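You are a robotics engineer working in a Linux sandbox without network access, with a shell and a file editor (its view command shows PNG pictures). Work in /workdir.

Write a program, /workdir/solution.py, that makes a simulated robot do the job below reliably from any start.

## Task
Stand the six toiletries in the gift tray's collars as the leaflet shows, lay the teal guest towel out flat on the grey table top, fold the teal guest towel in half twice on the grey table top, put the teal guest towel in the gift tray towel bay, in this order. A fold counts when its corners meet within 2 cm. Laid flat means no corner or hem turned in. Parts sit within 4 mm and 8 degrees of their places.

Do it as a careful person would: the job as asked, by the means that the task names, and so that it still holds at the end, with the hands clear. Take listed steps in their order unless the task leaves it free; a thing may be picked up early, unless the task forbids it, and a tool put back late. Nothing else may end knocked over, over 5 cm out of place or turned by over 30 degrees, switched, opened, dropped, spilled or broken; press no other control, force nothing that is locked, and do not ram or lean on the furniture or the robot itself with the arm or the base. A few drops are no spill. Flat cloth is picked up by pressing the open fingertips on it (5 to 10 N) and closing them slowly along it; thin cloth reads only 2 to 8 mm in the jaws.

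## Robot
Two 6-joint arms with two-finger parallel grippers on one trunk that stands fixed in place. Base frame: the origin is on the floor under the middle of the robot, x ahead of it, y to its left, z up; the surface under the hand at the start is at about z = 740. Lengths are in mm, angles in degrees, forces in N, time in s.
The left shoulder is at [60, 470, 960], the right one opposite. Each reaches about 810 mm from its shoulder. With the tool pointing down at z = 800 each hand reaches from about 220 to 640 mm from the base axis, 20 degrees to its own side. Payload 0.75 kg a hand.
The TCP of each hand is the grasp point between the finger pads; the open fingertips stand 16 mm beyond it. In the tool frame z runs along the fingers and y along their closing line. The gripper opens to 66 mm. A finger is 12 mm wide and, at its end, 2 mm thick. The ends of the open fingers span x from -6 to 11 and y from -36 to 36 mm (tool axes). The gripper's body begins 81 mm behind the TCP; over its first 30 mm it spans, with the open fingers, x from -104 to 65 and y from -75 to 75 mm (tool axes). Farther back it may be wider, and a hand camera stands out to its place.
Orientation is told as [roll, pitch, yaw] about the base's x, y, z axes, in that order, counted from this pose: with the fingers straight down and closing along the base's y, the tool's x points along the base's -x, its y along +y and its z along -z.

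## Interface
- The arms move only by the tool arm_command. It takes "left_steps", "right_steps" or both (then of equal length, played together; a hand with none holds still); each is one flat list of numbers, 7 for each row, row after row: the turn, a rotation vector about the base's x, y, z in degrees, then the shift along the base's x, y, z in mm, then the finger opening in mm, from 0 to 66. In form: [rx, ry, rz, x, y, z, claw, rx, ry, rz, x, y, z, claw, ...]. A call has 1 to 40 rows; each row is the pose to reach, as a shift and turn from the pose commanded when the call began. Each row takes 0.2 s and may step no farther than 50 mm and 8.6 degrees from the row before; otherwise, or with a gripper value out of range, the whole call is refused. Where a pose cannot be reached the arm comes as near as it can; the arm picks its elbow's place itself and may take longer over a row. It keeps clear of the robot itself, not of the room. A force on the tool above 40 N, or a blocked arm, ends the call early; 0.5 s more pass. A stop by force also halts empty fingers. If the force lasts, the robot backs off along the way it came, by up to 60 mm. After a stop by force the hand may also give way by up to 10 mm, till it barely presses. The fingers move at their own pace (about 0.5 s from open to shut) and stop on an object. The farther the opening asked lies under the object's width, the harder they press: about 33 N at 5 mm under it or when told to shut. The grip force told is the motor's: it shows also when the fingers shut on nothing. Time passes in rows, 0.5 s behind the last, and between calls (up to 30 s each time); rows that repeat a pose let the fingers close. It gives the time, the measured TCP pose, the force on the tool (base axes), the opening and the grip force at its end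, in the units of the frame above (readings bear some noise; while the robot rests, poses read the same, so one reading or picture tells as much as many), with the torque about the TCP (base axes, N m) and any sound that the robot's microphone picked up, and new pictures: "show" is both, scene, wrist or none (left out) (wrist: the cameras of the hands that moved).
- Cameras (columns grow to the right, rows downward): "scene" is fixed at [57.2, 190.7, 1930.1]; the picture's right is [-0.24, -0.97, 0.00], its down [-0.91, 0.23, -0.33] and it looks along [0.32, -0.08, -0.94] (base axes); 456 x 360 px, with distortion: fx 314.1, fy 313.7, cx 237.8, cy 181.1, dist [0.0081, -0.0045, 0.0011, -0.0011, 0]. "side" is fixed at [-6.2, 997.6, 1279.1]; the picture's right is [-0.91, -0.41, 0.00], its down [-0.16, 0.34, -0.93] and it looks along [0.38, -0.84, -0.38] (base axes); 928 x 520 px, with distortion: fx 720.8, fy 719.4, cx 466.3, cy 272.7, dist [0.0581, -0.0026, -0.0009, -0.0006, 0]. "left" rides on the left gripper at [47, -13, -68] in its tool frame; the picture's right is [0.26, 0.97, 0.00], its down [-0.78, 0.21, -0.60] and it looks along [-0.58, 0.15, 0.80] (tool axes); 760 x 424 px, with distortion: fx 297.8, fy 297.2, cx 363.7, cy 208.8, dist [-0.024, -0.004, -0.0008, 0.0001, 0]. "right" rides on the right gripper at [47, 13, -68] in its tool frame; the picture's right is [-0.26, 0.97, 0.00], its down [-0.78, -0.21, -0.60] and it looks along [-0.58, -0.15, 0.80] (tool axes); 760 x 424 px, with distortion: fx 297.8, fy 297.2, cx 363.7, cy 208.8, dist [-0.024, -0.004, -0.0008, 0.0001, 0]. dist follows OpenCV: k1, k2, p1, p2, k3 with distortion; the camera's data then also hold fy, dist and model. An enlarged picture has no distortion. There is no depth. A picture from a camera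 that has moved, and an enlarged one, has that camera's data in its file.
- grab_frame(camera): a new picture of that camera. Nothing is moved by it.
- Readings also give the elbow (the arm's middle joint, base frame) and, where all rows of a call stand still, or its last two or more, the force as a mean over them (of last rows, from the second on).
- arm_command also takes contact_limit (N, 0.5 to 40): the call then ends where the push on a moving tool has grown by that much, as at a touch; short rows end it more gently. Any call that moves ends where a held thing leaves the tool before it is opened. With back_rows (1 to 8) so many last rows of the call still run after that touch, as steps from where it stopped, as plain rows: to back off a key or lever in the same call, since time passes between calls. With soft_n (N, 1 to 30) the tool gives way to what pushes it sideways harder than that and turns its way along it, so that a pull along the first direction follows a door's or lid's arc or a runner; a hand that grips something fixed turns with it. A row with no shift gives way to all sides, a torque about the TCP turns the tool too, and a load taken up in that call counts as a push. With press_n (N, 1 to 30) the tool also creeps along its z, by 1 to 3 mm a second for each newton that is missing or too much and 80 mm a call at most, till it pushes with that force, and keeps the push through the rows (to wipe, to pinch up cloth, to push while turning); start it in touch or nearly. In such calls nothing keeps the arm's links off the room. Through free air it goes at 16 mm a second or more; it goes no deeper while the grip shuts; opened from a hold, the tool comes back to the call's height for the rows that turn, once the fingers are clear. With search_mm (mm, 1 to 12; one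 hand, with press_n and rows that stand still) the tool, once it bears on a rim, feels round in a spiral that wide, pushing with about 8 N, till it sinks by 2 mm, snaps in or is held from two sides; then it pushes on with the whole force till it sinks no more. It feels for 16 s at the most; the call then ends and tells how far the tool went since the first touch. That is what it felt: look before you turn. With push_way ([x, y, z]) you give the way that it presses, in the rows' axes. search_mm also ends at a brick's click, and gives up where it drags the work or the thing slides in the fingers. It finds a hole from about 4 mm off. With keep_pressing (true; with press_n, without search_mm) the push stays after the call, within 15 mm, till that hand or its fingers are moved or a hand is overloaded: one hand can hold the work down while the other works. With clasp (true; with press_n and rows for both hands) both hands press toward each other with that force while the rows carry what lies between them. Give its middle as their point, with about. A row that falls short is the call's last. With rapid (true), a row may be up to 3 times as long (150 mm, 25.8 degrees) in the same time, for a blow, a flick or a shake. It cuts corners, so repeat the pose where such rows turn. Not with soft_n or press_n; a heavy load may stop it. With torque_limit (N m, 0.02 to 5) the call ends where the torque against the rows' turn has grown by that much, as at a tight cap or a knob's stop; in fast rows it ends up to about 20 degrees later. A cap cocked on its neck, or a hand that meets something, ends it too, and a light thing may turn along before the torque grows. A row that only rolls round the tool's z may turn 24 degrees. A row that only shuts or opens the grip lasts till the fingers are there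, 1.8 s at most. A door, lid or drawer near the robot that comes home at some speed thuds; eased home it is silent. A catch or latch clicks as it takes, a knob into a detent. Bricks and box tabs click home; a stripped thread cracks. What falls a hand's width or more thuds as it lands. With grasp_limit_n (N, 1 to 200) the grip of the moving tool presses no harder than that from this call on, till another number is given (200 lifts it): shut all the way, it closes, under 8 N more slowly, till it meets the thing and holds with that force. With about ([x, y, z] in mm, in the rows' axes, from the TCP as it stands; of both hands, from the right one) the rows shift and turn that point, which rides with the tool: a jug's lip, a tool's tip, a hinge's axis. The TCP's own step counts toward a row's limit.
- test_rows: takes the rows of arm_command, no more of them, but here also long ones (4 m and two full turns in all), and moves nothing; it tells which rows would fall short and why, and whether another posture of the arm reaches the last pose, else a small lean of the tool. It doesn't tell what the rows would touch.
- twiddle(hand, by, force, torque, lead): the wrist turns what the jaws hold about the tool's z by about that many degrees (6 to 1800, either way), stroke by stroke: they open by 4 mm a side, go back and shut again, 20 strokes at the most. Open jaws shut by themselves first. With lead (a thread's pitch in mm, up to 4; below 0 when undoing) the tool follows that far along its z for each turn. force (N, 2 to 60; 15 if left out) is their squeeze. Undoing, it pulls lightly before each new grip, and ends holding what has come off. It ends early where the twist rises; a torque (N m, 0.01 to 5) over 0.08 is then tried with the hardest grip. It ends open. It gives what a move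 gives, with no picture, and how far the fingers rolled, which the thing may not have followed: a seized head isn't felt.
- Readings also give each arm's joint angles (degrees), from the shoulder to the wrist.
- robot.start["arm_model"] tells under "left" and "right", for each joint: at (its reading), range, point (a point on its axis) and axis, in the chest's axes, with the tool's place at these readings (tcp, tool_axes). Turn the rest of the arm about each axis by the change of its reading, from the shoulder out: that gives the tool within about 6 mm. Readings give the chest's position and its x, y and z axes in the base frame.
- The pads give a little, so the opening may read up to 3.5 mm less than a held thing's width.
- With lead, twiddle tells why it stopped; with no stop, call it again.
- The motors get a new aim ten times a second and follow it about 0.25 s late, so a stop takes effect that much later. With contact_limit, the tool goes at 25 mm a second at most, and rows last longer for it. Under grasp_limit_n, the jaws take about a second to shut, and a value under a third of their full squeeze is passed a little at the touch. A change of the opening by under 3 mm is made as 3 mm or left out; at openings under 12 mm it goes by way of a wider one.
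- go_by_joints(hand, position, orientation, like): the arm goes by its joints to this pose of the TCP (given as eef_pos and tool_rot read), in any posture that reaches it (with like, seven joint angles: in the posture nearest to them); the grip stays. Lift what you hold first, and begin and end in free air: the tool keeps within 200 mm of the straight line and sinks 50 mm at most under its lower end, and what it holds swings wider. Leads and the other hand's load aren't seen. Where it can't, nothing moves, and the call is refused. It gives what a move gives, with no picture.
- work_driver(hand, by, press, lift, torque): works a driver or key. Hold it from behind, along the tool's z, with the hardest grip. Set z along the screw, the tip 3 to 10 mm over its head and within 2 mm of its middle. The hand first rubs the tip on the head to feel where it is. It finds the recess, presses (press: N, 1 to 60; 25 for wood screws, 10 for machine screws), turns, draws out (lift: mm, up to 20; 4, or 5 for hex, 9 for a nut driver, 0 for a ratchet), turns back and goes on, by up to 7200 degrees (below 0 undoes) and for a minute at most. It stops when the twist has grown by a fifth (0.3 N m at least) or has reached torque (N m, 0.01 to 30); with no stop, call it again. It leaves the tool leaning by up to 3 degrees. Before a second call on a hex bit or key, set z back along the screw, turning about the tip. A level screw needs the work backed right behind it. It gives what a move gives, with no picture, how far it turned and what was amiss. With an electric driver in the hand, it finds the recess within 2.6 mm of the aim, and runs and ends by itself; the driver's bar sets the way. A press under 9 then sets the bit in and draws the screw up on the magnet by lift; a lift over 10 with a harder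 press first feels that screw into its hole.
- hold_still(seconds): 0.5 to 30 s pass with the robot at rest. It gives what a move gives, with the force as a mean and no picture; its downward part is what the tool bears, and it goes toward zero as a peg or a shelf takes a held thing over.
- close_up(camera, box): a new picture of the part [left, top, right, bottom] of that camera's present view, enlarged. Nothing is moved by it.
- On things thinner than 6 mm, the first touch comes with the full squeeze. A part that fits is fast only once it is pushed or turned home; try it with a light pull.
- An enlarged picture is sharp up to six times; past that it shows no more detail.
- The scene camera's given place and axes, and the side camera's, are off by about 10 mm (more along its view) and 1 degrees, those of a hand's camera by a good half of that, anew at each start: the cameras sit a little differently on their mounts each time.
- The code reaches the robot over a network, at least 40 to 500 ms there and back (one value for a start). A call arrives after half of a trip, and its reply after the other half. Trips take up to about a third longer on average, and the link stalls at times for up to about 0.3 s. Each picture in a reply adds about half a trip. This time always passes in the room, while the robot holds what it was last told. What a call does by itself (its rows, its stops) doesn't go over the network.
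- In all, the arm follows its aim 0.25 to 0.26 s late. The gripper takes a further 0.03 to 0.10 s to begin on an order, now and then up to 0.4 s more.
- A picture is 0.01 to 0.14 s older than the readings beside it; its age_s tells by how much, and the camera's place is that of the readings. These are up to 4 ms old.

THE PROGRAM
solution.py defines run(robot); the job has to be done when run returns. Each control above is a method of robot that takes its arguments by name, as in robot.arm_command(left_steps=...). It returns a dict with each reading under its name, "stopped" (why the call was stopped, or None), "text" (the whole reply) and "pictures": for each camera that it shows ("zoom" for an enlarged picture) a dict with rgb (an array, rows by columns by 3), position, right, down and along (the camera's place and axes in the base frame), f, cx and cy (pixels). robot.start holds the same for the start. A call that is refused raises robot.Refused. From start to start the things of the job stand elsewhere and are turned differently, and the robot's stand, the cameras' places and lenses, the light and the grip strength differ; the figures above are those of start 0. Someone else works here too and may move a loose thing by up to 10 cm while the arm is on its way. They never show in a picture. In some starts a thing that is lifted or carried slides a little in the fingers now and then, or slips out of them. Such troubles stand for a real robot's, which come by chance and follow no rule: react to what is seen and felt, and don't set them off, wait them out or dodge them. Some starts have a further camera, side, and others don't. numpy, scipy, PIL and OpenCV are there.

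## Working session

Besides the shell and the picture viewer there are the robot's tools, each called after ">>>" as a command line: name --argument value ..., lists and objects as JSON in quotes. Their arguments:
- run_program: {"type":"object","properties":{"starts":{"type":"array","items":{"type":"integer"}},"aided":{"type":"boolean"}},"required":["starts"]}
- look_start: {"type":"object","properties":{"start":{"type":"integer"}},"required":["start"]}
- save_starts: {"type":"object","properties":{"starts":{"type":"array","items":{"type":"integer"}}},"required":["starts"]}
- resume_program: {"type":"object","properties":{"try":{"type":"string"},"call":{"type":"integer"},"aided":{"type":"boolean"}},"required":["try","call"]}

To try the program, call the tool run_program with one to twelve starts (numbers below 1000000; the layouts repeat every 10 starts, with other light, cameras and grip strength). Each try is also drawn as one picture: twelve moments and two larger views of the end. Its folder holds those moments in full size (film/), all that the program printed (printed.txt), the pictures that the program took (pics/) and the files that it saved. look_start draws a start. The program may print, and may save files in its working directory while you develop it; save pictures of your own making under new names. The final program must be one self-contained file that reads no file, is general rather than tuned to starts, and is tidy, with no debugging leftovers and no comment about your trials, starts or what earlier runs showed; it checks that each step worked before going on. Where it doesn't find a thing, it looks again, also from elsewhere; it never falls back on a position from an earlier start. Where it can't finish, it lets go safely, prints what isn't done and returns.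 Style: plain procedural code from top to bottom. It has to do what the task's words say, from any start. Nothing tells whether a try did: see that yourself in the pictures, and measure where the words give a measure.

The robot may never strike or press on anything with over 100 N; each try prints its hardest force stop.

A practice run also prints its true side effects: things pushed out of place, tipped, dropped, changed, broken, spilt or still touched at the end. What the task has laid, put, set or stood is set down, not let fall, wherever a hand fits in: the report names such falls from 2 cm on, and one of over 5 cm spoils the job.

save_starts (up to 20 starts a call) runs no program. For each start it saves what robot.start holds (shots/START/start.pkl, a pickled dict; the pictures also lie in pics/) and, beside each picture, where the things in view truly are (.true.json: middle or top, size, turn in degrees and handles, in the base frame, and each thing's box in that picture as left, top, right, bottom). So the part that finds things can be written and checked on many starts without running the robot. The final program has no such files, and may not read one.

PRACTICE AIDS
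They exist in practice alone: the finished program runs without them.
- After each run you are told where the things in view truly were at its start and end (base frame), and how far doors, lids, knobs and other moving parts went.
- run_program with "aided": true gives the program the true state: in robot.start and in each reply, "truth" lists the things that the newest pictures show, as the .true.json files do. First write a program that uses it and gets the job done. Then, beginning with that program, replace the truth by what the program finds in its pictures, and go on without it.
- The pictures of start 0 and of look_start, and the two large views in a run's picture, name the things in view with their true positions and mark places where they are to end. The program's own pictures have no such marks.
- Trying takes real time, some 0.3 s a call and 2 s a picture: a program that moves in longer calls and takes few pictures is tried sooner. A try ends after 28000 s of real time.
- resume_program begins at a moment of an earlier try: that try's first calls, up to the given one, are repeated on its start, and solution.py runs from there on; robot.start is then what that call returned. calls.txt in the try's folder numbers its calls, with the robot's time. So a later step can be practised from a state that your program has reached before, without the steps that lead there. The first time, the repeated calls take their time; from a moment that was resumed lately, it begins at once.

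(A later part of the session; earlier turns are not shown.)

```bash
cd /workdir && cat src/j_flat.py src/k_fold.py
```

```text
# ---------------------------------------------------------------- laying the towel flat

def hang(hand):
    """Lift the towel by the spot that the hand holds until it hangs free before the other hand's camera;
    gives how far it reaches down."""
    here, other = hand_pose(hand)[0], OTHER[hand]
    top = np.array([laying_place()[1] + 100, 60 - 60 * SIDE[hand], TABLE + 480])
    S["arm"][other]["claw"] = 66.0
    travel(other, (at(top - 330 * SIDE[hand] * Y, TABLE + 210), attitude(90 * SIDE[hand], 15)), pace=42)
    sweep({hand: [at(here, max(here[2], TABLE + 130)), at((here + top) / 2, TABLE + 440), top]}, pace=26, rest=5)
    view, S["towel"] = look(other), at(top, TABLE)
    depths = np.arange(230.0, 476, 3)
    plane = hand_pose(hand)[0] + block(np.arange(-110, 111, 3), (0,), -depths).reshape(-1, len(depths), 3)
    widths = (sample(tint(view["rgb"], TEAL, 2.0), project(view, plane)) > 0.035).sum(0)
    return depths[widths > 1].max(initial=230)


def lay_tail(hand, reach):
    """Lower the hanging towel to the hand's side, so that its lowest corner trails on the table."""
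    top, aside = hand_pose(hand)[0], SIDE[hand] * Y
    sweep({hand: [at(top, TABLE + reach + 25), at(top + 120 * aside, TABLE + reach - 30),
                  at(top + 250 * aside, TABLE + max(reach - 150, 110))]}, pace=24)


def take_tail(hand):
    """Pinch the tip of the tail that lies before the hand; tells whether it was caught."""
    cloth = towel_map([look(hand)], TABLE + PLY / 2, 2.0)
    tips = vertices(outline_of(cloth, MAP_LOW, 2.0), 165) if cloth.sum() > 500 else []
    for tip in sorted(tips, key=lambda tip: tip["angle"] / 4 - SIDE[hand] * tip["point"][1])[:1]:
        for _, pose in pinches(hand, tip, 18)[:1]:
            return bool(pinch({hand: pose}, {hand: tip}))
    return False


def spread_diagonal(hand):
    """Pass the towel from hand to hand, each taking the corner that hangs lowest, until they hold two
    opposite corners; then spread it, doubled along that diagonal."""
    for turn_number in range(6):
        reach = hang(hand)
        if not has_cloth(hand):
            return
        lay_tail(hand, reach)
        if not has_cloth(hand) or not take_tail(OTHER[hand]):
            continue
        if reach < 405 - 10 * turn_number:
            lift_abreast(min(reach - 50, 250), 400)
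        elif spread_out(reach - 35, True):
            return
        hand = OTHER[hand] if has_cloth(OTHER[hand]) else hand
    put_down(hand)


def put_down(hand):
    """Lower what the hand holds of the towel to the table, and let go."""
    y, near = laying_place()
    S["towel"] = np.array([near + 130, y - 50, TABLE])
    sweep({hand: [at(S["towel"], max(hand_pose(hand)[0][2], TABLE + 150)), S["towel"] + 45 * Z]}, pace=20)
    release({hand: np.zeros(3)})


def take_anywhere(loop):
    """Pinch the towel at the sharpest vertex that a hand can reach, or farther in where it may lie in plies."""
    inset = 42 if len(hems_of(loop)) > 2 and area_of(loop) < 0.6 else S["dice"].uniform(20, 30)
    options = [(cost + vertex["angle"] / 15 + S["dice"].uniform(0, 2), hand, vertex, pose)
               for vertex in vertices(loop, 165) for hand in HANDS for cost, pose in pinches(hand, vertex, inset)[:1]]
    for _, hand, vertex, pose in sorted(options, key=lambda option: option[0])[:1]:
        pinch({hand: pose}, {hand: vertex})


def upper_hem(views, loop):
    """Where the towel lies doubled along a diagonal, a pair of spots on the long hem of the upper ply. That hem
    shows as a dark line from one end of the diagonal across the lower ply."""
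    gaps = np.linalg.norm(loop[:, None] - loop, axis=2)
    tips, polygon = loop[list(np.unravel_index(gaps.argmax(), gaps.shape))], loop[:, :2].astype(np.float32)
    if gaps.max() < 400:
        return []
    ways, lines = np.arange(60.0, 356, 5), []
    for end, far_end in (tips, tips[::-1]):
        side = np.sign(np.cross(far_end - end, loop.mean(0) - end)[2])
        for angle, offset, _ in block(np.arange(28, 58), np.arange(-21, 40, 3), (0,)):
            along = heading(bearing(far_end - end) + side * angle)
            inward = -side * np.cross(Z, along)
            lines.append((at(end + offset * inward, TABLE + 1.5 * PLY), along, inward))
    starts, alongs, inwards = (np.array(part)[:, None] for part in zip(*lines))
    points = starts + alongs * ways[:, None]
    depth = np.array([cv2.pointPolygonTest(polygon, (x, y), True) for x, y in points[:, ::4, :2].reshape(-1, 2)])
    depth = np.repeat(depth.reshape(len(lines), -1), 4, axis=1)[:, :len(ways)]
    dark = np.clip(shade(views, points, inwards) - 0.08, 0, 0.12) * np.where(depth > 14, 1, 0.3 * (depth > -8))
    best = dark.sum(1).argmax()
    start, along, inward = lines[best]
    last = ways[dark[best] > 0].max(initial=0)
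    spots = []
    for way in (max(55, ways[(dark[best] > 0) & (depth[best] > -8)].min(initial=0) - 10), last - 25):
        point = at(start + way * along, TABLE)
        spot = spot_on(loop, point, inward, 36)
        spots.append(dict(spot, point=point, rim=spot["rim"] + spot["point"] - point))
    return [(0, *spots)] if length(spots[0]["point"] - spots[1]["point"]) > 170 else []


def hem_pairs(loop, hem, steps=3):
    """Pairs of spots near the ends of a hem, with how much less good they are than its corners."""
    return [(a + b, spot_on(loop, hem["ends"][0] + (22 + 24 * a) * hem["along"], hem["inward"]),
             spot_on(loop, hem["ends"][1] - (22 + 24 * b) * hem["along"], hem["inward"]))
            for a in range(steps) for b in range(steps) if hem["length"] - 24 * (a + b) > 245]


def long_hems(loop):
    """Pairs of spots on the long hems that run across; the hem that was held last is the likeliest to be turned in."""
    return [(cost + abs(TOWEL[1] - hem["length"]) / 15 + hem["bulge"] / 8 + 2 * (abs(hem["middle"][0] - S["laid"]) < 80), a, b)
            for hem in hems_of(loop, 150) for cost, a, b in hem_pairs(loop, hem)
            if abs(hem["along"][1]) > 0.5 and np.ptp(loop @ hem["along"]) > TOWEL[1] - 28]


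def lies_flat(hems):
    """Whether the outline is that of the whole towel, and where and how the folds need it."""
    y, near = laying_place()
    sizes = [hem["length"] - TOWEL[int(abs(hem["along"][1]) > 0.97)] for hem in hems]
    corners = np.array([hem["ends"][0] for hem in hems])
    return (len(hems) == 4 and max(np.abs(sizes)) < 14 and max(hem["bulge"] for hem in hems) < 12
            and corners[:, 0].min() > near - 22 and abs(corners[:, 1].mean() - y) < 45)


def lay_flat():
    """Spread the towel again and again until it lies flat; gives its outline."""
    passes, doubled = 0, False
    for _ in range(20):
        views, loop = survey_towel()
        if lies_flat(hems_of(loop)):
            return loop
        pairs = long_hems(loop) if area_of(loop) > 0.68 else upper_hem(views, loop) if doubled else []
        hold = passes < 5 and best_pair(pairs, 18)
        passes = passes + 1 if hold else 0
        if not hold:
            take_anywhere(loop)
        elif pinch(*hold):
            spread_out(length(hand_pose("left")[0] - hand_pose("right")[0]), hold[1]["left"]["inward"][0] < 0)
            doubled = False
        for hand in [hand for hand in HANDS if has_cloth(hand)][:1]:
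            spread_diagonal(hand)
            passes, doubled = 0, True
    raise GiveUp("the towel does not come to lie flat")


# ---------------------------------------------------------------- folding

ARC = ((0.09, 0.2), (0.3, 0.3), (0.55, 0.3), (0.78, 0.19), (0.92, 0.07), (1, 0))  # shares of the way: along and up


def landing_axes(hand, point, back):
    """The attitude in which the hand best lays a hem down at the point: its fingers leaning back toward the crease."""
    yaw, points = yaw_of(hand), obstacles(heap=False)
    for dip, tilt, _ in block((12, 6, 0, -9, -18), (0, 15, -15, 30, -30), (0,)):
        pose = point, turn(np.cross(back, Z) * dip) @ attitude(yaw, tilt)
        if slack(hand, pose) > 6 and trunk_gap(hand, pose) > 10 and clearance(pose, hand_boxes(None, 42), points) > 12:
            return pose[1]
    return leaning(hand, point, yaw, points)[1]


def fold_over(poses, spots, marks, gape, plies, allowance):
    """Pinch the spots on one hem and lay them on the marks on the opposite one; tells whether the cloth was caught."""
    bites = pinch(poses, spots, gape, plies)
    if not bites:
        return False
    starts, ends = {hand: hand_pose(hand) for hand in spots}, {}

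    def aim(hand, mark):
        (pressed, bite), back = bites[hand], marks[hand]["inward"]
        point = at(pressed + marks[hand]["point"] - spots[hand]["point"], TABLE + 12 + 2 * PLY * plies)
        point = point + back * (bite - (point - mark) @ back) + allowance
        ends[hand] = point, landing_axes(hand, point, back)

    def arc(stages):
        steps = {hand: step_between(starts[hand], ends[hand]) for hand in spots}
        return [{hand: nudged(starts[hand], step * share + np.r_[0, 0, 0, Z * rise * length(step[3:])])
                 for hand, step in steps.items()} for share, rise in stages]

    marks = {hand: dict(mark, point=mark["point"] + (15 if plies == 1 else 5) * mark["inward"]) for hand, mark in marks.items()}
    for hand in spots:
        aim(hand, marks[hand]["point"])
    together(*arc(ARC[:-2]), pace=20)
    for hand in spots:
        seen = sight_vertex(hand, marks[hand], TABLE + PLY * (plies - 0.5))
        if seen is not None:
            aim(hand, seen)
    together(*arc(ARC[-2:]), pace=12)
    release({hand: -mark["inward"] for hand, mark in marks.items()}, 55 * (plies - 1))
    return True


def fold_once(loop):
    """Fold the far hem onto the near one. The upper ply goes a little to the right, since the second fold
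    takes more from the ply that is then outermost."""
    hems = sorted(hems_of(loop), key=lambda hem: hem["ends"][:, 0].mean())
    hold = best_pair(hem_pairs(loop, hems[-1], 1), 8, ACROSS)
    _, left, right = hem_pairs(loop, hems[0], 1)[0]
    return hold and fold_over(*hold, dict(left=left, right=right), 40, 1, np.zeros(3))


def middle_spot(loop, hem):
    return spot_on(loop, hem["middle"], hem["inward"], 50)


def fold_again(loop):
    """Fold the left end onto the right one. A deep bite stiffens the hem, so that its corners turn over with it."""
    hems = sorted(hems_of(loop), key=lambda hem: hem["ends"][:, 1].mean())
    spot, mark = middle_spot(loop, hems[-1]), middle_spot(loop, hems[0])
    options = pinches("left", spot, 22, ACROSS, 12)
    return options and fold_over(dict(left=options[0][1]), dict(left=spot), dict(left=mark), 60, 2, 3 * X - 11 * Y)


def put_in_bay(loop):
    """Take the folded towel by its four corners and draw it down into the bay; tells whether it was caught."""
    end = min(hems_of(loop), key=lambda hem: hem["ends"][:, 1].mean())
    spot = spot_on(loop, end["ends"][0] + 20 * end["along"], turn(Z * -20) @ end["inward"])
    options = pinches("right", spot, 18, ACROSS, 25) or pinches("right", spot, 18, ACROSS, 18)
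    if not options or not pinch(dict(right=options[0][1]), dict(right=spot), 54, 4):
        return False

    def over_bay(*offsets):
        return dict(right=list(placed(S["tray"], np.array(offsets) + [BAY - 48, -62, TRAY_FLOOR])))

    here = hand_pose("right")[0]
    spin = wrap(bearing(S["tray"][1][:, 0]) - bearing(end["along"]))
    sweep(dict(right=[here + [45, 60, 130], here + [45, 60, 250]]), spin, pace=18)
    sweep(over_bay((20, 20, 260)), pace=25)
    if not follow_tray(look("right"), 8):
        regain_tray()
    sweep(over_bay((64, 165, 250), (64, 165, 200)), pace=25, rest=4)
    sweep(over_bay((36, 95, 155), (8, 25, 55), (0, 0, 18)), pace=18)
    release(dict(right=S["tray"][1] @ -unit(Y + 0.35 * X)), 20)
    S["towel"] = placed(S["tray"], BAY * X)
    return True
```

```bash
cd /workdir && cat src/c_tray.py src/d_things.py src/e_room.py
```

```text
# ---------------------------------------------------------------- the tray

WOOD = 35
TRAY_HALF, TRAY_WALL, TRAY_RIM, TRAY_FLOOR, DIVIDER = 140.0, 6.0, 30.0, 6.0, 66.5
BAY, COLLAR_ROW, COLLAR_RIM, COLLAR_WALL = -35.0, 101.5, 24.5, 3.5
COLLARS = {  # the place along the row, and the half sizes inside
    "shower gel": (112, 15.5), "bath foam": (72, 15.5), "soap": (19, 13.5, 27.5),
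    "body butter": (-41, 22.5), "lip balm": (-83.5, 10.5), "bath oil": (-115.5, 12.5)}


def tray_points(margin=0.0):
    half = TRAY_HALF + margin
    return placed(S["tray"], block((-half, half), (-half, half), (0, TRAY_RIM)))


def frame_edges(middle, half_x, half_y, z, sign, spacing):
    """The four sides of a level rectangle, facing outward (sign 1) or inward (sign -1)."""
    corners = middle + np.array([[half_x, half_y, z], [-half_x, half_y, z],
                                 [-half_x, -half_y, z], [half_x, -half_y, z]])
    return joined([line_edges(a, b, sign * np.cross(unit(b - a), Z), spacing)
                   for a, b in zip(corners, np.roll(corners, -1, axis=0))])


def collar_edges(name):
    """Both borders of a collar's bright top."""
    place, *half = COLLARS[name]
    middle, edges = np.array([COLLAR_ROW, place, 0]), []
    for sign, wider in ((-1, 0), (1, COLLAR_WALL)):
        if len(half) == 2:
            edges.append(frame_edges(middle, half[0] + wider, half[1] + wider, COLLAR_RIM, sign, 3))
        else:
            outward = ring(1, 0, int(2 * half[0]))
            edges.append((middle + ring(half[0] + wider, COLLAR_RIM, int(2 * half[0])), np.cross(outward, Z), sign * outward))
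    return joined(edges)


def wall_edges():
    """The inner borders of the walls' bright tops."""
    inside, half_wall = TRAY_HALF - TRAY_WALL, TRAY_WALL / 2
    return joined([frame_edges(X * (a + b) / 2, (b - a) / 2, inside, TRAY_RIM, -1, 5)
                   for a, b in ((-inside, DIVIDER - half_wall), (DIVIDER + half_wall, inside))])


def fit_tray(view, guess, doubt, hidden=False):
    """The tray's pose as this view has it, from a guess that may be off by doubt mm."""
    blind = np.where(behind_fingers(view) | hidden, np.nan, 0).astype(np.float32)
    wood, light = tint(view["rgb"], WOOD, 0.8) + blind, brightness(view["rgb"]) + blind
    box = block((-TRAY_HALF, TRAY_HALF), (-TRAY_HALF, TRAY_HALF), (0, TRAY_RIM))
    tops = joined([wall_edges()] + [collar_edges(name) for name in COLLARS])
    wooden = np.minimum(wood, 0.06)
    reaches = [r for r in (60, 45, 30, 20, 12, 8, 5, 3) if r <= doubt]
    pose, _, _ = fit_edges(view, guess, lambda pose: [(wooden, 0.02, *silhouette(view, pose, box, 4))],
                           reaches, [doubt / 40] * 3 + [doubt / 2, doubt / 2, doubt / 8])
    return fit_edges(view, pose, lambda pose: [(np.minimum(wood, 0.12), 0.025, *silhouette(view, pose, box, 4)),
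                                               (light, 0.06, *tops)], (3, 3, 2, 1.5, 1)[0 if doubt else 2:], [0.5] * 3 + [5] * 3)


def search_tray(view):
    """The pose of the wooden square in the view, but for which side has the collars; None if there is none."""
    low, high, cell = np.array([0, -1000]), np.array([950, 800]), 5.0
    wood = np.nan_to_num(from_above(view, tint(view["rgb"], WOOD), low, high, TABLE + 15, cell)) > 0.04
    offsets = block(np.arange(-250, 251, cell), np.arange(-250, 251, cell), (0,))
    best = (0.3, None)
    for yaw in range(-45, 45, 3):
        out = np.abs(offsets @ turn(Z * yaw)).max(1).reshape(101, 101)
        inner, border = out < TRAY_HALF, (out > TRAY_HALF + 10) & (out < TRAY_HALF + 35)
        score = cv2.filter2D(wood.astype(np.float32), -1, inner / inner.sum() - border / border.sum(),
                             borderType=cv2.BORDER_CONSTANT)
        if score.max() > best[0]:
            spot = low + cell * np.array(np.unravel_index(score.argmax(), score.shape))
            best = (score.max(), (at(spot, TABLE), turn(Z * yaw)))
    return best[1]


def level_pose(values):
    return at(values, TABLE), turn(Z * values[2])


def as_taken(view, pose):
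    """Where a view that was taken before the latest calibration has a true pose."""
    return chain(view["pose"], chain(inverse(lens_pose(view["name"], view["q"])), pose))


def calibrate(sightings):
    """Find the joints' offsets, the cameras' errors and the tray's pose that explain all sightings
    of the tray at once. A sighting is (view, the tray's pose in it, the firmness of that pose)."""
    spread = np.r_[([0.8] * 3 + [2.5] * 3) * 2, [0.6] * 6, [1.0] * 3 + [12] * 3]
    weights = []
    for view, pose, firmness in sightings:
        play = np.diag(np.square([0.15] * 3 + [0.8] * 3))
        if view["name"] == "scene":
            ray = np.r_[0, 0, 0, unit(pose[0] - view["pose"][0])]
            play += np.diag([1.0, 1, 0, 0, 0, 0]) + 100 * np.outer(ray, ray)
        weights.append(np.linalg.cholesky(np.linalg.inv(np.linalg.inv(firmness + 1e-6 * np.eye(6)) + play)).T)

    def adopt(values):
        for i, hand in enumerate(HANDS):
            S["arm"][hand]["offsets"] = values[6 * i:6 + 6 * i]
            S["camera"][hand]["error"] = values[12 + 3 * i:15 + 3 * i]
        S["camera"]["scene"]["error"] = values[18:24]
        S["tray"] = level_pose(values[24:])

    def misfit(values):
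        adopt(values)
        errors = [weight @ step_between(pose, as_taken(view, S["tray"]))
                  for (view, pose, _), weight in zip(sightings, weights)]
        return np.concatenate(errors + [values[:24] / spread])

    start = np.r_[np.zeros(24), S["tray"][0][:2], bearing(S["tray"][1][:, 0])]
    for loss in ("soft_l1", "cauchy"):
        result = least_squares(misfit, start, loss=loss, f_scale=2.0, x_scale=np.r_[spread, 10, 10, 1], max_nfev=15)
        start = result.x
    adopt(result.x)
    return np.abs(result.fun[:6 * len(sightings)]).reshape(-1, 6).max(1)


# ---------------------------------------------------------------- the leaflet

DRAWINGS = np.array([[-151, 214], [-50, 208], [50, 208], [151, 210], [-155, 109], [-68, 108], [27, 108],
                     [-101, 40], [102, 42]])  # the middles of the trays drawn on the page


def on_page(spots):
    """Points of the leaflet, from how far right of its middle and how far up its page they lie."""
    spots = np.asarray(spots, float)
    return np.stack([0.451 * spots[..., 1], -spots[..., 0], 0.892 * spots[..., 1]], axis=-1)


def leaflet_points():
    page = on_page(block(np.linspace(-210, 210, 22), np.linspace(0, 297, 16), (0,)))
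    prop = page[np.abs(page[:, 1]) > 200] * [-0.44, 1, 1] + 193 * X
    return placed(S["leaflet"], np.r_[page, prop]) if S["leaflet"] else np.empty((0, 3))


def search_leaflet(views):
    """The pose of the leaflet's foot, found by the pattern of its drawings; None if no view shows it."""
    spots = block(np.arange(-195, 196, 15), np.arange(10, 280, 15), (0,))[:, :2]
    drawn = (np.linalg.norm((spots[:, None] - DRAWINGS) / [36, 26], axis=2) < 1).any(1)
    points, pattern = on_page(spots), np.where(drawn, 1 / drawn.sum(), -1.5 / (~drawn).sum())
    inks = [np.where(behind_fingers(view) | hull_mask(view, tray_points(8)), np.float32(0),
                     np.clip(tint(view["rgb"], WOOD + 5, 1.0) * 25 - 0.5, 0, 1)) for view in views]
    best, top = np.array([680.0, 0, 0]), 0.0
    for steps, counts, every in (((20, 20, 8), (12, 22, 5), 3), ((5, 5, 2), (5, 5, 4), 1)):
        trials = best + block(*(step * np.arange(-count, count + 1) for step, count in zip(steps, counts)))
        scores = np.zeros(len(trials))
        for yaw in np.unique(trials[:, 2]):
            these = trials[:, 2] == yaw
            world = (trials[these] * [1, 1, 0] + TABLE * Z)[:, None] + points[::every] @ turn(Z * yaw).T
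            for view, ink in zip(views, inks):
                scores[these] += every * np.nan_to_num(sample(ink, project(view, world))) @ pattern[::every]
        best, top = trials[scores.argmax()], scores.max()
    return level_pose(best) if top > 0.2 else None


# ---------------------------------------------------------------- the toiletries

def lathed(*profile):
    return np.concatenate([ring(radius, z, 36) for radius, z in profile])


BOTTLE = dict(size=(28, 28, 86), body=lathed((13.6, 0), (14.3, 1), (14.3, 63.7), (9.8, 69.5)), label=(18, 60),
              cap=lathed((9.8, 69.5), (9.8, 84), (7.8, 86)), pale=1, grip=44)
ITEMS = {  # in its own frame each stands on the origin; pale tells a white cap from a black one
    "shower gel": dict(BOTTLE, hue=132),
    "bath foam": dict(BOTTLE, hue=215),
    "soap": dict(size=(52, 24, 70), body=block((-26.2, 26.2), (-12.2, 12.2), (0, 70)), cap=None, hue=357, grip=42),
    "body butter": dict(size=(42, 42, 41), body=lathed((19.3, 0), (21.1, 1.8), (21.1, 28)), label=(0, 0),
                        cap=lathed((21.2, 28), (21.2, 40.4), (20.6, 41)), pale=1, hue=267, grip=29, faint=True),
    "lip balm": dict(size=(18, 18, 66), body=lathed((7.7, 0), (9.3, 1.7), (9.3, 44.2)), label=(0, 0),
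                     cap=lathed((9.1, 44.2), (9.1, 65), (8.1, 66)), pale=1, hue=43, grip=44),
    "bath oil": dict(size=(22, 22, 64), body=lathed((9.5, 0), (11.3, 1.8), (11.3, 45.7), (8.4, 50.8)), label=(10, 43),
                     cap=lathed((8.4, 50.8), (8.4, 63.5), (7.9, 64)), pale=-1, hue=16, grip=30)}


def item_points(name):
    item = ITEMS[name]
    return item["body"] if item["cap"] is None else np.r_[item["body"], item["cap"]]


def colour_of(view, name, narrow):
    return tint(view["rgb"], ITEMS[name]["hue"], narrow) * (1.8 if "faint" in ITEMS[name] else 1)


def middle_of(name, pose):
    return placed(pose, Z * ITEMS[name]["size"][2] / 2)


def inside(view, points, corners, margin):
    """Which points the picture shows more than margin mm inside the outline of the corners."""
    hull = cv2.convexHull(project(view, corners).astype(np.float32))
    depths = [cv2.pointPolygonTest(hull, (float(u), float(v)), True) for u, v in project(view, points)]
    return np.array(depths) > margin * scale_at(view, points)


def item_edges(view, name, colour, light, pose):
    """The edges of the coloured body, but for where a label may be, and those of the cap."""
    item = ITEMS[name]
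    body = silhouette(view, pose, item["body"], 1.5)
    tinted = np.minimum(colour, 0.06) + 0.2 * colour
    if item["cap"] is None:
        return [(tinted, 0.018, *body)]
    cap = silhouette(view, pose, item["cap"], 1.5)
    bare = ~inside(view, placed(pose, body[0]), placed(pose, item["cap"]), -0.7)
    bare &= (body[0][:, 2] <= item["label"][0]) | (body[0][:, 2] >= item["label"][1])
    framed = inside(view, placed(pose, cap[0]), placed(pose, item["body"]), 0.8)
    free = ~inside(view, placed(pose, cap[0]), placed(pose, item["body"]), -1.0)
    return [(tinted, 0.018, *(part[bare] for part in body)), (-colour, 0.03, *(part[framed] for part in cap)),
            (item["pale"] * light, 0.08, *(part[free] for part in cap))]


def fit_item(view, name, guess, doubt, spread, hidden=False):
    """The item's pose as this view has it, and the share of its outline that bears that out."""
    blind = np.where(behind_fingers(view) | hidden, np.nan, 0).astype(np.float32)
    colour, light = colour_of(view, name, 2.0) + blind, brightness(view["rgb"]) + blind
    reaches = [r for r in (12, 8, 5, 3, 2, 1.5, 1) if r <= doubt]
    return fit_edges(view, guess, lambda pose: item_edges(view, name, colour, light, pose), reaches, spread)[:2]


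def glimpses(view, name):
    """Patches of the item's colour and about its size on the table: (place, pixels), the likeliest first."""
    item = ITEMS[name]
    colour = colour_of(view, name, 2.5)
    if item["hue"] < 60:
        colour[grown(hull_mask(view, tray_points(4)), 2) & (colour < 0.22)] = 0
    if S["leaflet"]:
        colour[hull_mask(view, placed(S["leaflet"], on_page(block((-220, 220), (-8, 305), (0,)))))] = 0
    mask = (colour > 0.04) & ~behind_fingers(view) & (view["rgb"].max(-1) > 40)
    scale = scale_at(view, on_level(view, view["size"] / 2, TABLE))
    count, labels = cv2.connectedComponents(grown(mask, min(25, 7 * scale)).astype(np.uint8))
    found = []
    for label in range(1, count):
        pixels = np.argwhere(mask & (labels == label))[:, ::-1]
        if len(pixels) < 8:
            continue
        middle, radius = cv2.minEnclosingCircle(pixels.astype(np.float32))
        place = on_level(view, middle, TABLE + item["body"][:, 2].max() / 2)
        scale = scale_at(view, place)
        mass = np.minimum(colour[pixels[:, 1], pixels[:, 0]], 0.15).sum() / scale**2
        away = min(length((place - S["arm"][hand]["shoulder"])[:2]) for hand in HANDS)
        ruled_out = any(other == name and length((place - spot)[:2]) < 25 for other, spot in S["ruled out"])
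        if place[0] > 100 and away < 770 and mass > 4 and 2 * radius / scale < 1.35 * length(item["size"]):
            found.append((mass * (0.1 if away > 700 or ruled_out else 1), at(place, TABLE), pixels))
    return [entry[1:] for entry in sorted(found, key=lambda entry: -entry[0])]


def resting_poses(name, place):
    """The ways in which the item can stand or lie with its middle over the place."""
    size = np.array(ITEMS[name]["size"], float)
    faces = [np.eye(3), turn(Y * 90)] + [turn(X * 90)] * (name == "soap") + [turn(X * 180)] * (name == "body butter")
    for face in faces:
        spins = range(0, 180, 20) if name == "soap" else range(0, 360, 24) if abs(face[2, 2]) < 0.5 else (0,)
        for yaw in spins:
            axes = turn(Z * yaw) @ face
            yield place + Z * (np.abs(face[2]) @ size / 2) - axes[:, 2] * size[2] / 2, axes


def recognise(view, name, place, pixels):
    """The pose that best explains a patch of the item's colour, and how well it does, from 0 to 1."""
    item = ITEMS[name]
    patch = np.zeros(view["size"][::-1], np.uint8)
    cv2.fillConvexPoly(patch, cv2.convexHull(pixels.astype(np.int32)), 1)
    open_view, middle = ~behind_fingers(view), np.argwhere(patch).mean(0)[::-1]
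    trials = []
    for pose in resting_poses(name, place):
        height = placed(pose, item["body"].mean(0))[2]
        for _ in range(2):
            shape = hull_mask(view, placed(pose, item["body"])) & open_view
            if shape.any():
                moves = on_level(view, [middle, np.argwhere(shape).mean(0)[::-1]], height)
                pose = pose[0] + moves[0] - moves[1], pose[1]
        shape = hull_mask(view, placed(pose, item["body"])) & open_view
        trials.append(((shape & (patch > 0)).sum() / (shape | (patch > 0)).sum() + 0.1 * standing(pose), pose))
    poses = [pose for _, pose in sorted(trials, key=lambda trial: -trial[0])]
    fits = [fit_item(view, name, pose, 12, [0.5, 0.5, 10, 8, 8, 0.5] if standing(pose) else [1, 1, 10, 8, 8, 3])
            for pose in [pose for pose in poses if standing(pose)][:2] + [pose for pose in poses if not standing(pose)][:3]]
    return max(fits, key=lambda fit: fit[1] + 0.1 * standing(fit[0]))


def band_down(view, pose):
    """The soap's pose with its foot at the end where the carton's sides have their dark band."""
    contrast = 0.0
    for normal, depth, across in ((X, 26, 8 * Y), (-X, 26, 8 * Y), (Y, 12, 22 * X), (-Y, 12, 22 * X)):
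        spots = normal * depth + np.linspace(-across, across, 9) + np.array([4 * Z, 66 * Z])[:, None]
        light = brightness(view["rgb"]) + np.where(behind_fingers(view), np.nan, 0).astype(np.float32)
        foot, head = sample(light, project(view, placed(pose, spots)))
        in_sight = unit(view["pose"][0] - middle_of("soap", pose)) @ pose[1] @ normal
        contrast += max(in_sight - 0.3, 0) * np.median(np.nan_to_num(head - foot))
    return chain(pose, (70 * Z, turn(X * 180))) if contrast < -0.08 else pose


def markings(view, scale):
    """The fine detail of a picture of that many pixels to the mm, whatever the light."""
    image = np.log(view["rgb"] + 15).astype(np.float32)
    detail = np.tanh(8 * (cv2.GaussianBlur(image, (0, 0), 0.5 * scale) - cv2.GaussianBlur(image, (0, 0), 1.2 * scale)))
    detail[grown(behind_fingers(view), 1.5 * scale)] = np.nan
    return detail


def face_of(view, name, pose):
    """The best marked points on the side of the item that the view shows, and how they look."""
    parts = [part for part in (ITEMS[name]["cap"], ITEMS[name]["body"]) if part is not None]
    scale, eye = float(scale_at(view, middle_of(name, pose))), placed(inverse(pose), view["pose"][0])
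    masks = [hull_mask(view, placed(pose, part)) for part in parts]
    free, dice, points = ~grown(~np.any(masks, axis=0), 2.5 * scale), np.random.default_rng(0), []
    for part, mask in zip(parts, masks):
        hull = ConvexHull(part)
        facets = part[hull.simplices]
        areas = np.linalg.norm(np.cross(facets[:, 1] - facets[:, 0], facets[:, 2] - facets[:, 0]), axis=1)
        drawn = dice.choice(len(facets), int(areas.sum() / 3), p=areas / areas.sum())
        spots = np.einsum("ij,ijk->ik", dice.dirichlet((1, 1, 1), len(drawn)), facets[drawn])
        u, v = np.clip(np.round(project(view, placed(pose, spots))).astype(int), 0, view["size"] - 1).T
        points.append(spots[(np.sum(unit(eye - spots) * hull.equations[drawn, :3], 1) > 0.1) & free[v, u]])
        free &= ~mask
    points = np.concatenate(points + [np.zeros((1, 3))])
    looks = np.nan_to_num(sample(markings(view, scale), project(view, placed(pose, points))[None])[0])
    best = np.argsort(-np.abs(looks).sum(1))[:500]
    return points[best], looks[best]


def track_face(view, name, guess, face, hand_at):
    """The pose of a held item that may have slid or turned between the pads, and how well its face matches."""
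    points, looks = face
    image = markings(view, float(scale_at(view, middle_of(name, guess))))
    pivot, across = hand_at[0] - 6 * hand_at[1][:, 2], hand_at[1][:, 1]

    def slid(angle, aside, up):
        axes = turn(across * angle)
        return pivot + axes @ (guess[0] - pivot) + aside * np.cross(across, Z) + up * Z, axes @ guess[1]

    best = np.zeros(3)
    for steps, counts in (((2, 1, 1), (10, 5, 24)), ((0.5, 0.25, 0.25), (5, 6, 6))):
        trials = best + block(*(step * np.arange(-count, count + 1) for step, count in zip(steps, counts)))
        now = np.nan_to_num(sample(image, project(view, np.array([placed(slid(*trial), points) for trial in trials]))))
        match = (now * looks).sum((1, 2)) / np.sqrt(np.square(now).sum((1, 2)) * np.square(looks).sum() + 1e-9)
        index = (match - np.minimum(np.linalg.norm(trials * [0.03, 0.04, 0.004], axis=1), 0.25)).argmax()
        best = trials[index]
    return slid(*best), match[index]


def standing(pose):
    return pose[1][2, 2] > 0.95


# ---------------------------------------------------------------- the towel, seen from above

TEAL = 172
MAP_LOW, MAP_HIGH = np.array([80.0, -700]), np.array([860.0, 640])


def towel_map(views, z, cell):
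    """Which cells of the level z show the towel in all the views that see them."""
    layers = []
    for view in views:
        teal = tint(view["rgb"], TEAL, 2.0)
        blind = behind_fingers(view) if view["name"] in HANDS else (view["rgb"].max(-1) < 75) & (teal < 0.03)
        layers.append(from_above(view, np.where(blind, np.nan, teal), MAP_LOW, MAP_HIGH, z, cell))
    cloth = np.nan_to_num(np.fmin.reduce(layers)) > 0.035
    count, labels, stats, _ = cv2.connectedComponentsWithStats(cloth.astype(np.uint8))
    return labels == 1 + stats[1:, cv2.CC_STAT_AREA].argmax() if count > 1 else cloth


# ---------------------------------------------------------------- keeping clear

PALM = np.array([[(-104, -75, -127), (65, 75, -97)], [(-145, -75, -240), (65, 75, -127)],
                 [(30, -35, -100), (65, 35, -68)]], float)
FINGER = np.array([[(-9, 0, -20), (10, 6, 0)], [(-14, 0, -50), (18, 14, -20)], [(-23, 0, -97), (30, 28, -50)]], float)
PALM_CORNERS = np.concatenate([block(*box.T) for box in PALM])
PALM_SKIN = np.concatenate([block(*np.linspace(*box, 4).T) for box in PALM])
HAND_CORE = np.array([[x, side * y, z] for x, y, z in ((0, 22, -25), (0, 42, -115), (-35, 35, -195)) for side in (-1, 1)])


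def hand_boxes(hand, width):
    """Boxes that enclose the hand and what it holds, in sets, each with its frame in the hand's."""
    finger = FINGER + Y * width / 2
    sets = [((np.zeros(3), np.eye(3)), np.concatenate([PALM, finger, np.sort(finger * [1, -1, 1], axis=1)]))]
    if hand in S["held"]:
        name, grip = S["held"][hand]
        sets.append((grip, np.array([[item_points(name).min(0), item_points(name).max(0)]])))
    return sets


def obstacles(but=None, heap=True):
    """Points on all that stands on the table."""
    points = [leaflet_points(), placed(S["tray"], frame_edges(0, TRAY_HALF, TRAY_HALF, TRAY_RIM, 1, 12)[0])]
    for name, pose in S["item"].items():
        if name != but and name not in [held for held, _ in S["held"].values()]:
            skin = block(np.linspace(-26, 26, 6), (-12, 12), (70,)) if name == "soap" else item_points(name)[::4]
            points += [placed(pose, skin * [1, 1, share]) for share in (1, 0.75, 0.5, 0.2)]
    return np.concatenate(points + [S["heap"]] * heap)


def clearance(pose, boxes, points):
    """The least distance from the boxes at the pose to the points, and from the palm to the table."""
    least = placed(pose, PALM_CORNERS)[:, 2].min() - TABLE
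    for frame, bounds in boxes:
        local = placed(inverse(chain(pose, frame)), points)
        local = local[np.abs(local).max(1) < 330]
        gaps = np.maximum(np.maximum(bounds[:, :1] - local, local - bounds[:, 1:]), 0)
        least = min(least, np.sqrt(np.square(gaps).sum(-1).min(initial=1e4)))
    return least


def other_hand(hand):
    return placed(hand_pose(OTHER[hand]), PALM_SKIN)


def trunk_gap(hand, pose):
    """How much nearer the hand may come to the robot's own trunk, in front of it or above it."""
    core, palm = placed(forward(hand, read_joints(hand, pose)), HAND_CORE), placed(pose, PALM_CORNERS)
    return min(np.maximum(core[:, 0] - 218, core[:, 2] - 900).min(), np.maximum(palm[:, 0] - 135, palm[:, 2] - 960).min())


def raised(pose, z):
    return at(pose[0], max(z, pose[0][2])), pose[1]


def facing(hand, point):
    """The yaw of the hand when its arm points straight at the point."""
    return bearing(point - S["arm"][hand]["shoulder"])


def route_margin(hand, start, route, boxes, points):
    """The least clearance along the straight lines through the poses; negative if the arm cannot follow."""
    least, q = 100.0, read_joints(hand, start)
    for pose in route:
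        step = step_between(start, pose)
        count = int(max(length(step[3:]) / 15, length(step[:3]) / 6)) + 1
        for i in range(1, count + 1):
            here = nudged(start, step * i / count)
            q, before = read_joints(hand, here), q
            if slack(hand, here) < -1 or np.abs(q - before).max() > 40:
                return -1.0
            least = min(least, clearance(here, boxes, points), trunk_gap(hand, here) + 30)
        start = pose
    return least


def route_to(hand, goal):
    """The simplest way to the goal that keeps well clear of everything, or else the clearest."""
    start, boxes, points = hand_pose(hand), hand_boxes(hand, S["arm"][hand]["claw"]), np.r_[obstacles(), other_hand(hand)]
    wanted = min(30.0, *(0.9 * min(clearance(pose, boxes, points), trunk_gap(hand, pose) + 30) for pose in (start, goal)))
    swung = true_pose(hand, (joints_now(hand) + read_joints(hand, goal)) / 2)
    shoulder = S["arm"][hand]["shoulder"]
    near = shoulder + 360 * heading(facing(hand, swung[0])), attitude(facing(hand, swung[0]))
    routes = [[goal], [swung, goal]]
    for z in (890, 940, 1060):
        ends = raised(start, z), raised(goal, z)
        routes += [[ends[0], *middle, ends[1], goal] for middle in ([], [raised(swung, z)], [(at(near[0], z), near[1])])]
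    margins = []
    for route in routes:
        margins.append(route_margin(hand, start, route, boxes, points))
        if margins[-1] >= max(wanted, 1):
            break
    if max(margins) < 0 or clearance(goal, boxes, obstacles(heap=False)) <= 0:
        raise GiveUp("the %s hand has no clear way" % hand)
    return routes[len(margins) - 1 - int(np.argmax(margins[::-1]))]


def travel(hand, goal, **options):
    return go(hand, *route_to(hand, goal), **options)


def park(hand):
    """Take the hand out of the other's way and out of the pictures."""
    goal = at(S["arm"][hand]["shoulder"] + [235, 20 * SIDE[hand], 0], 1040), attitude(0)
    if length(hand_pose(hand)[0] - goal[0]) > 40:
        travel(hand, goal, pace=42)


def pose_to_see(hand, target, axes, distance):
    """The pose with these axes in which the hand's camera has the target just above the fingertips."""
    eye, lens_axes = S["camera"][hand]["given"]
    return target - axes @ (eye + distance * unit(lens_axes[:, 2] - 0.2 * lens_axes[:, 1])), axes
```

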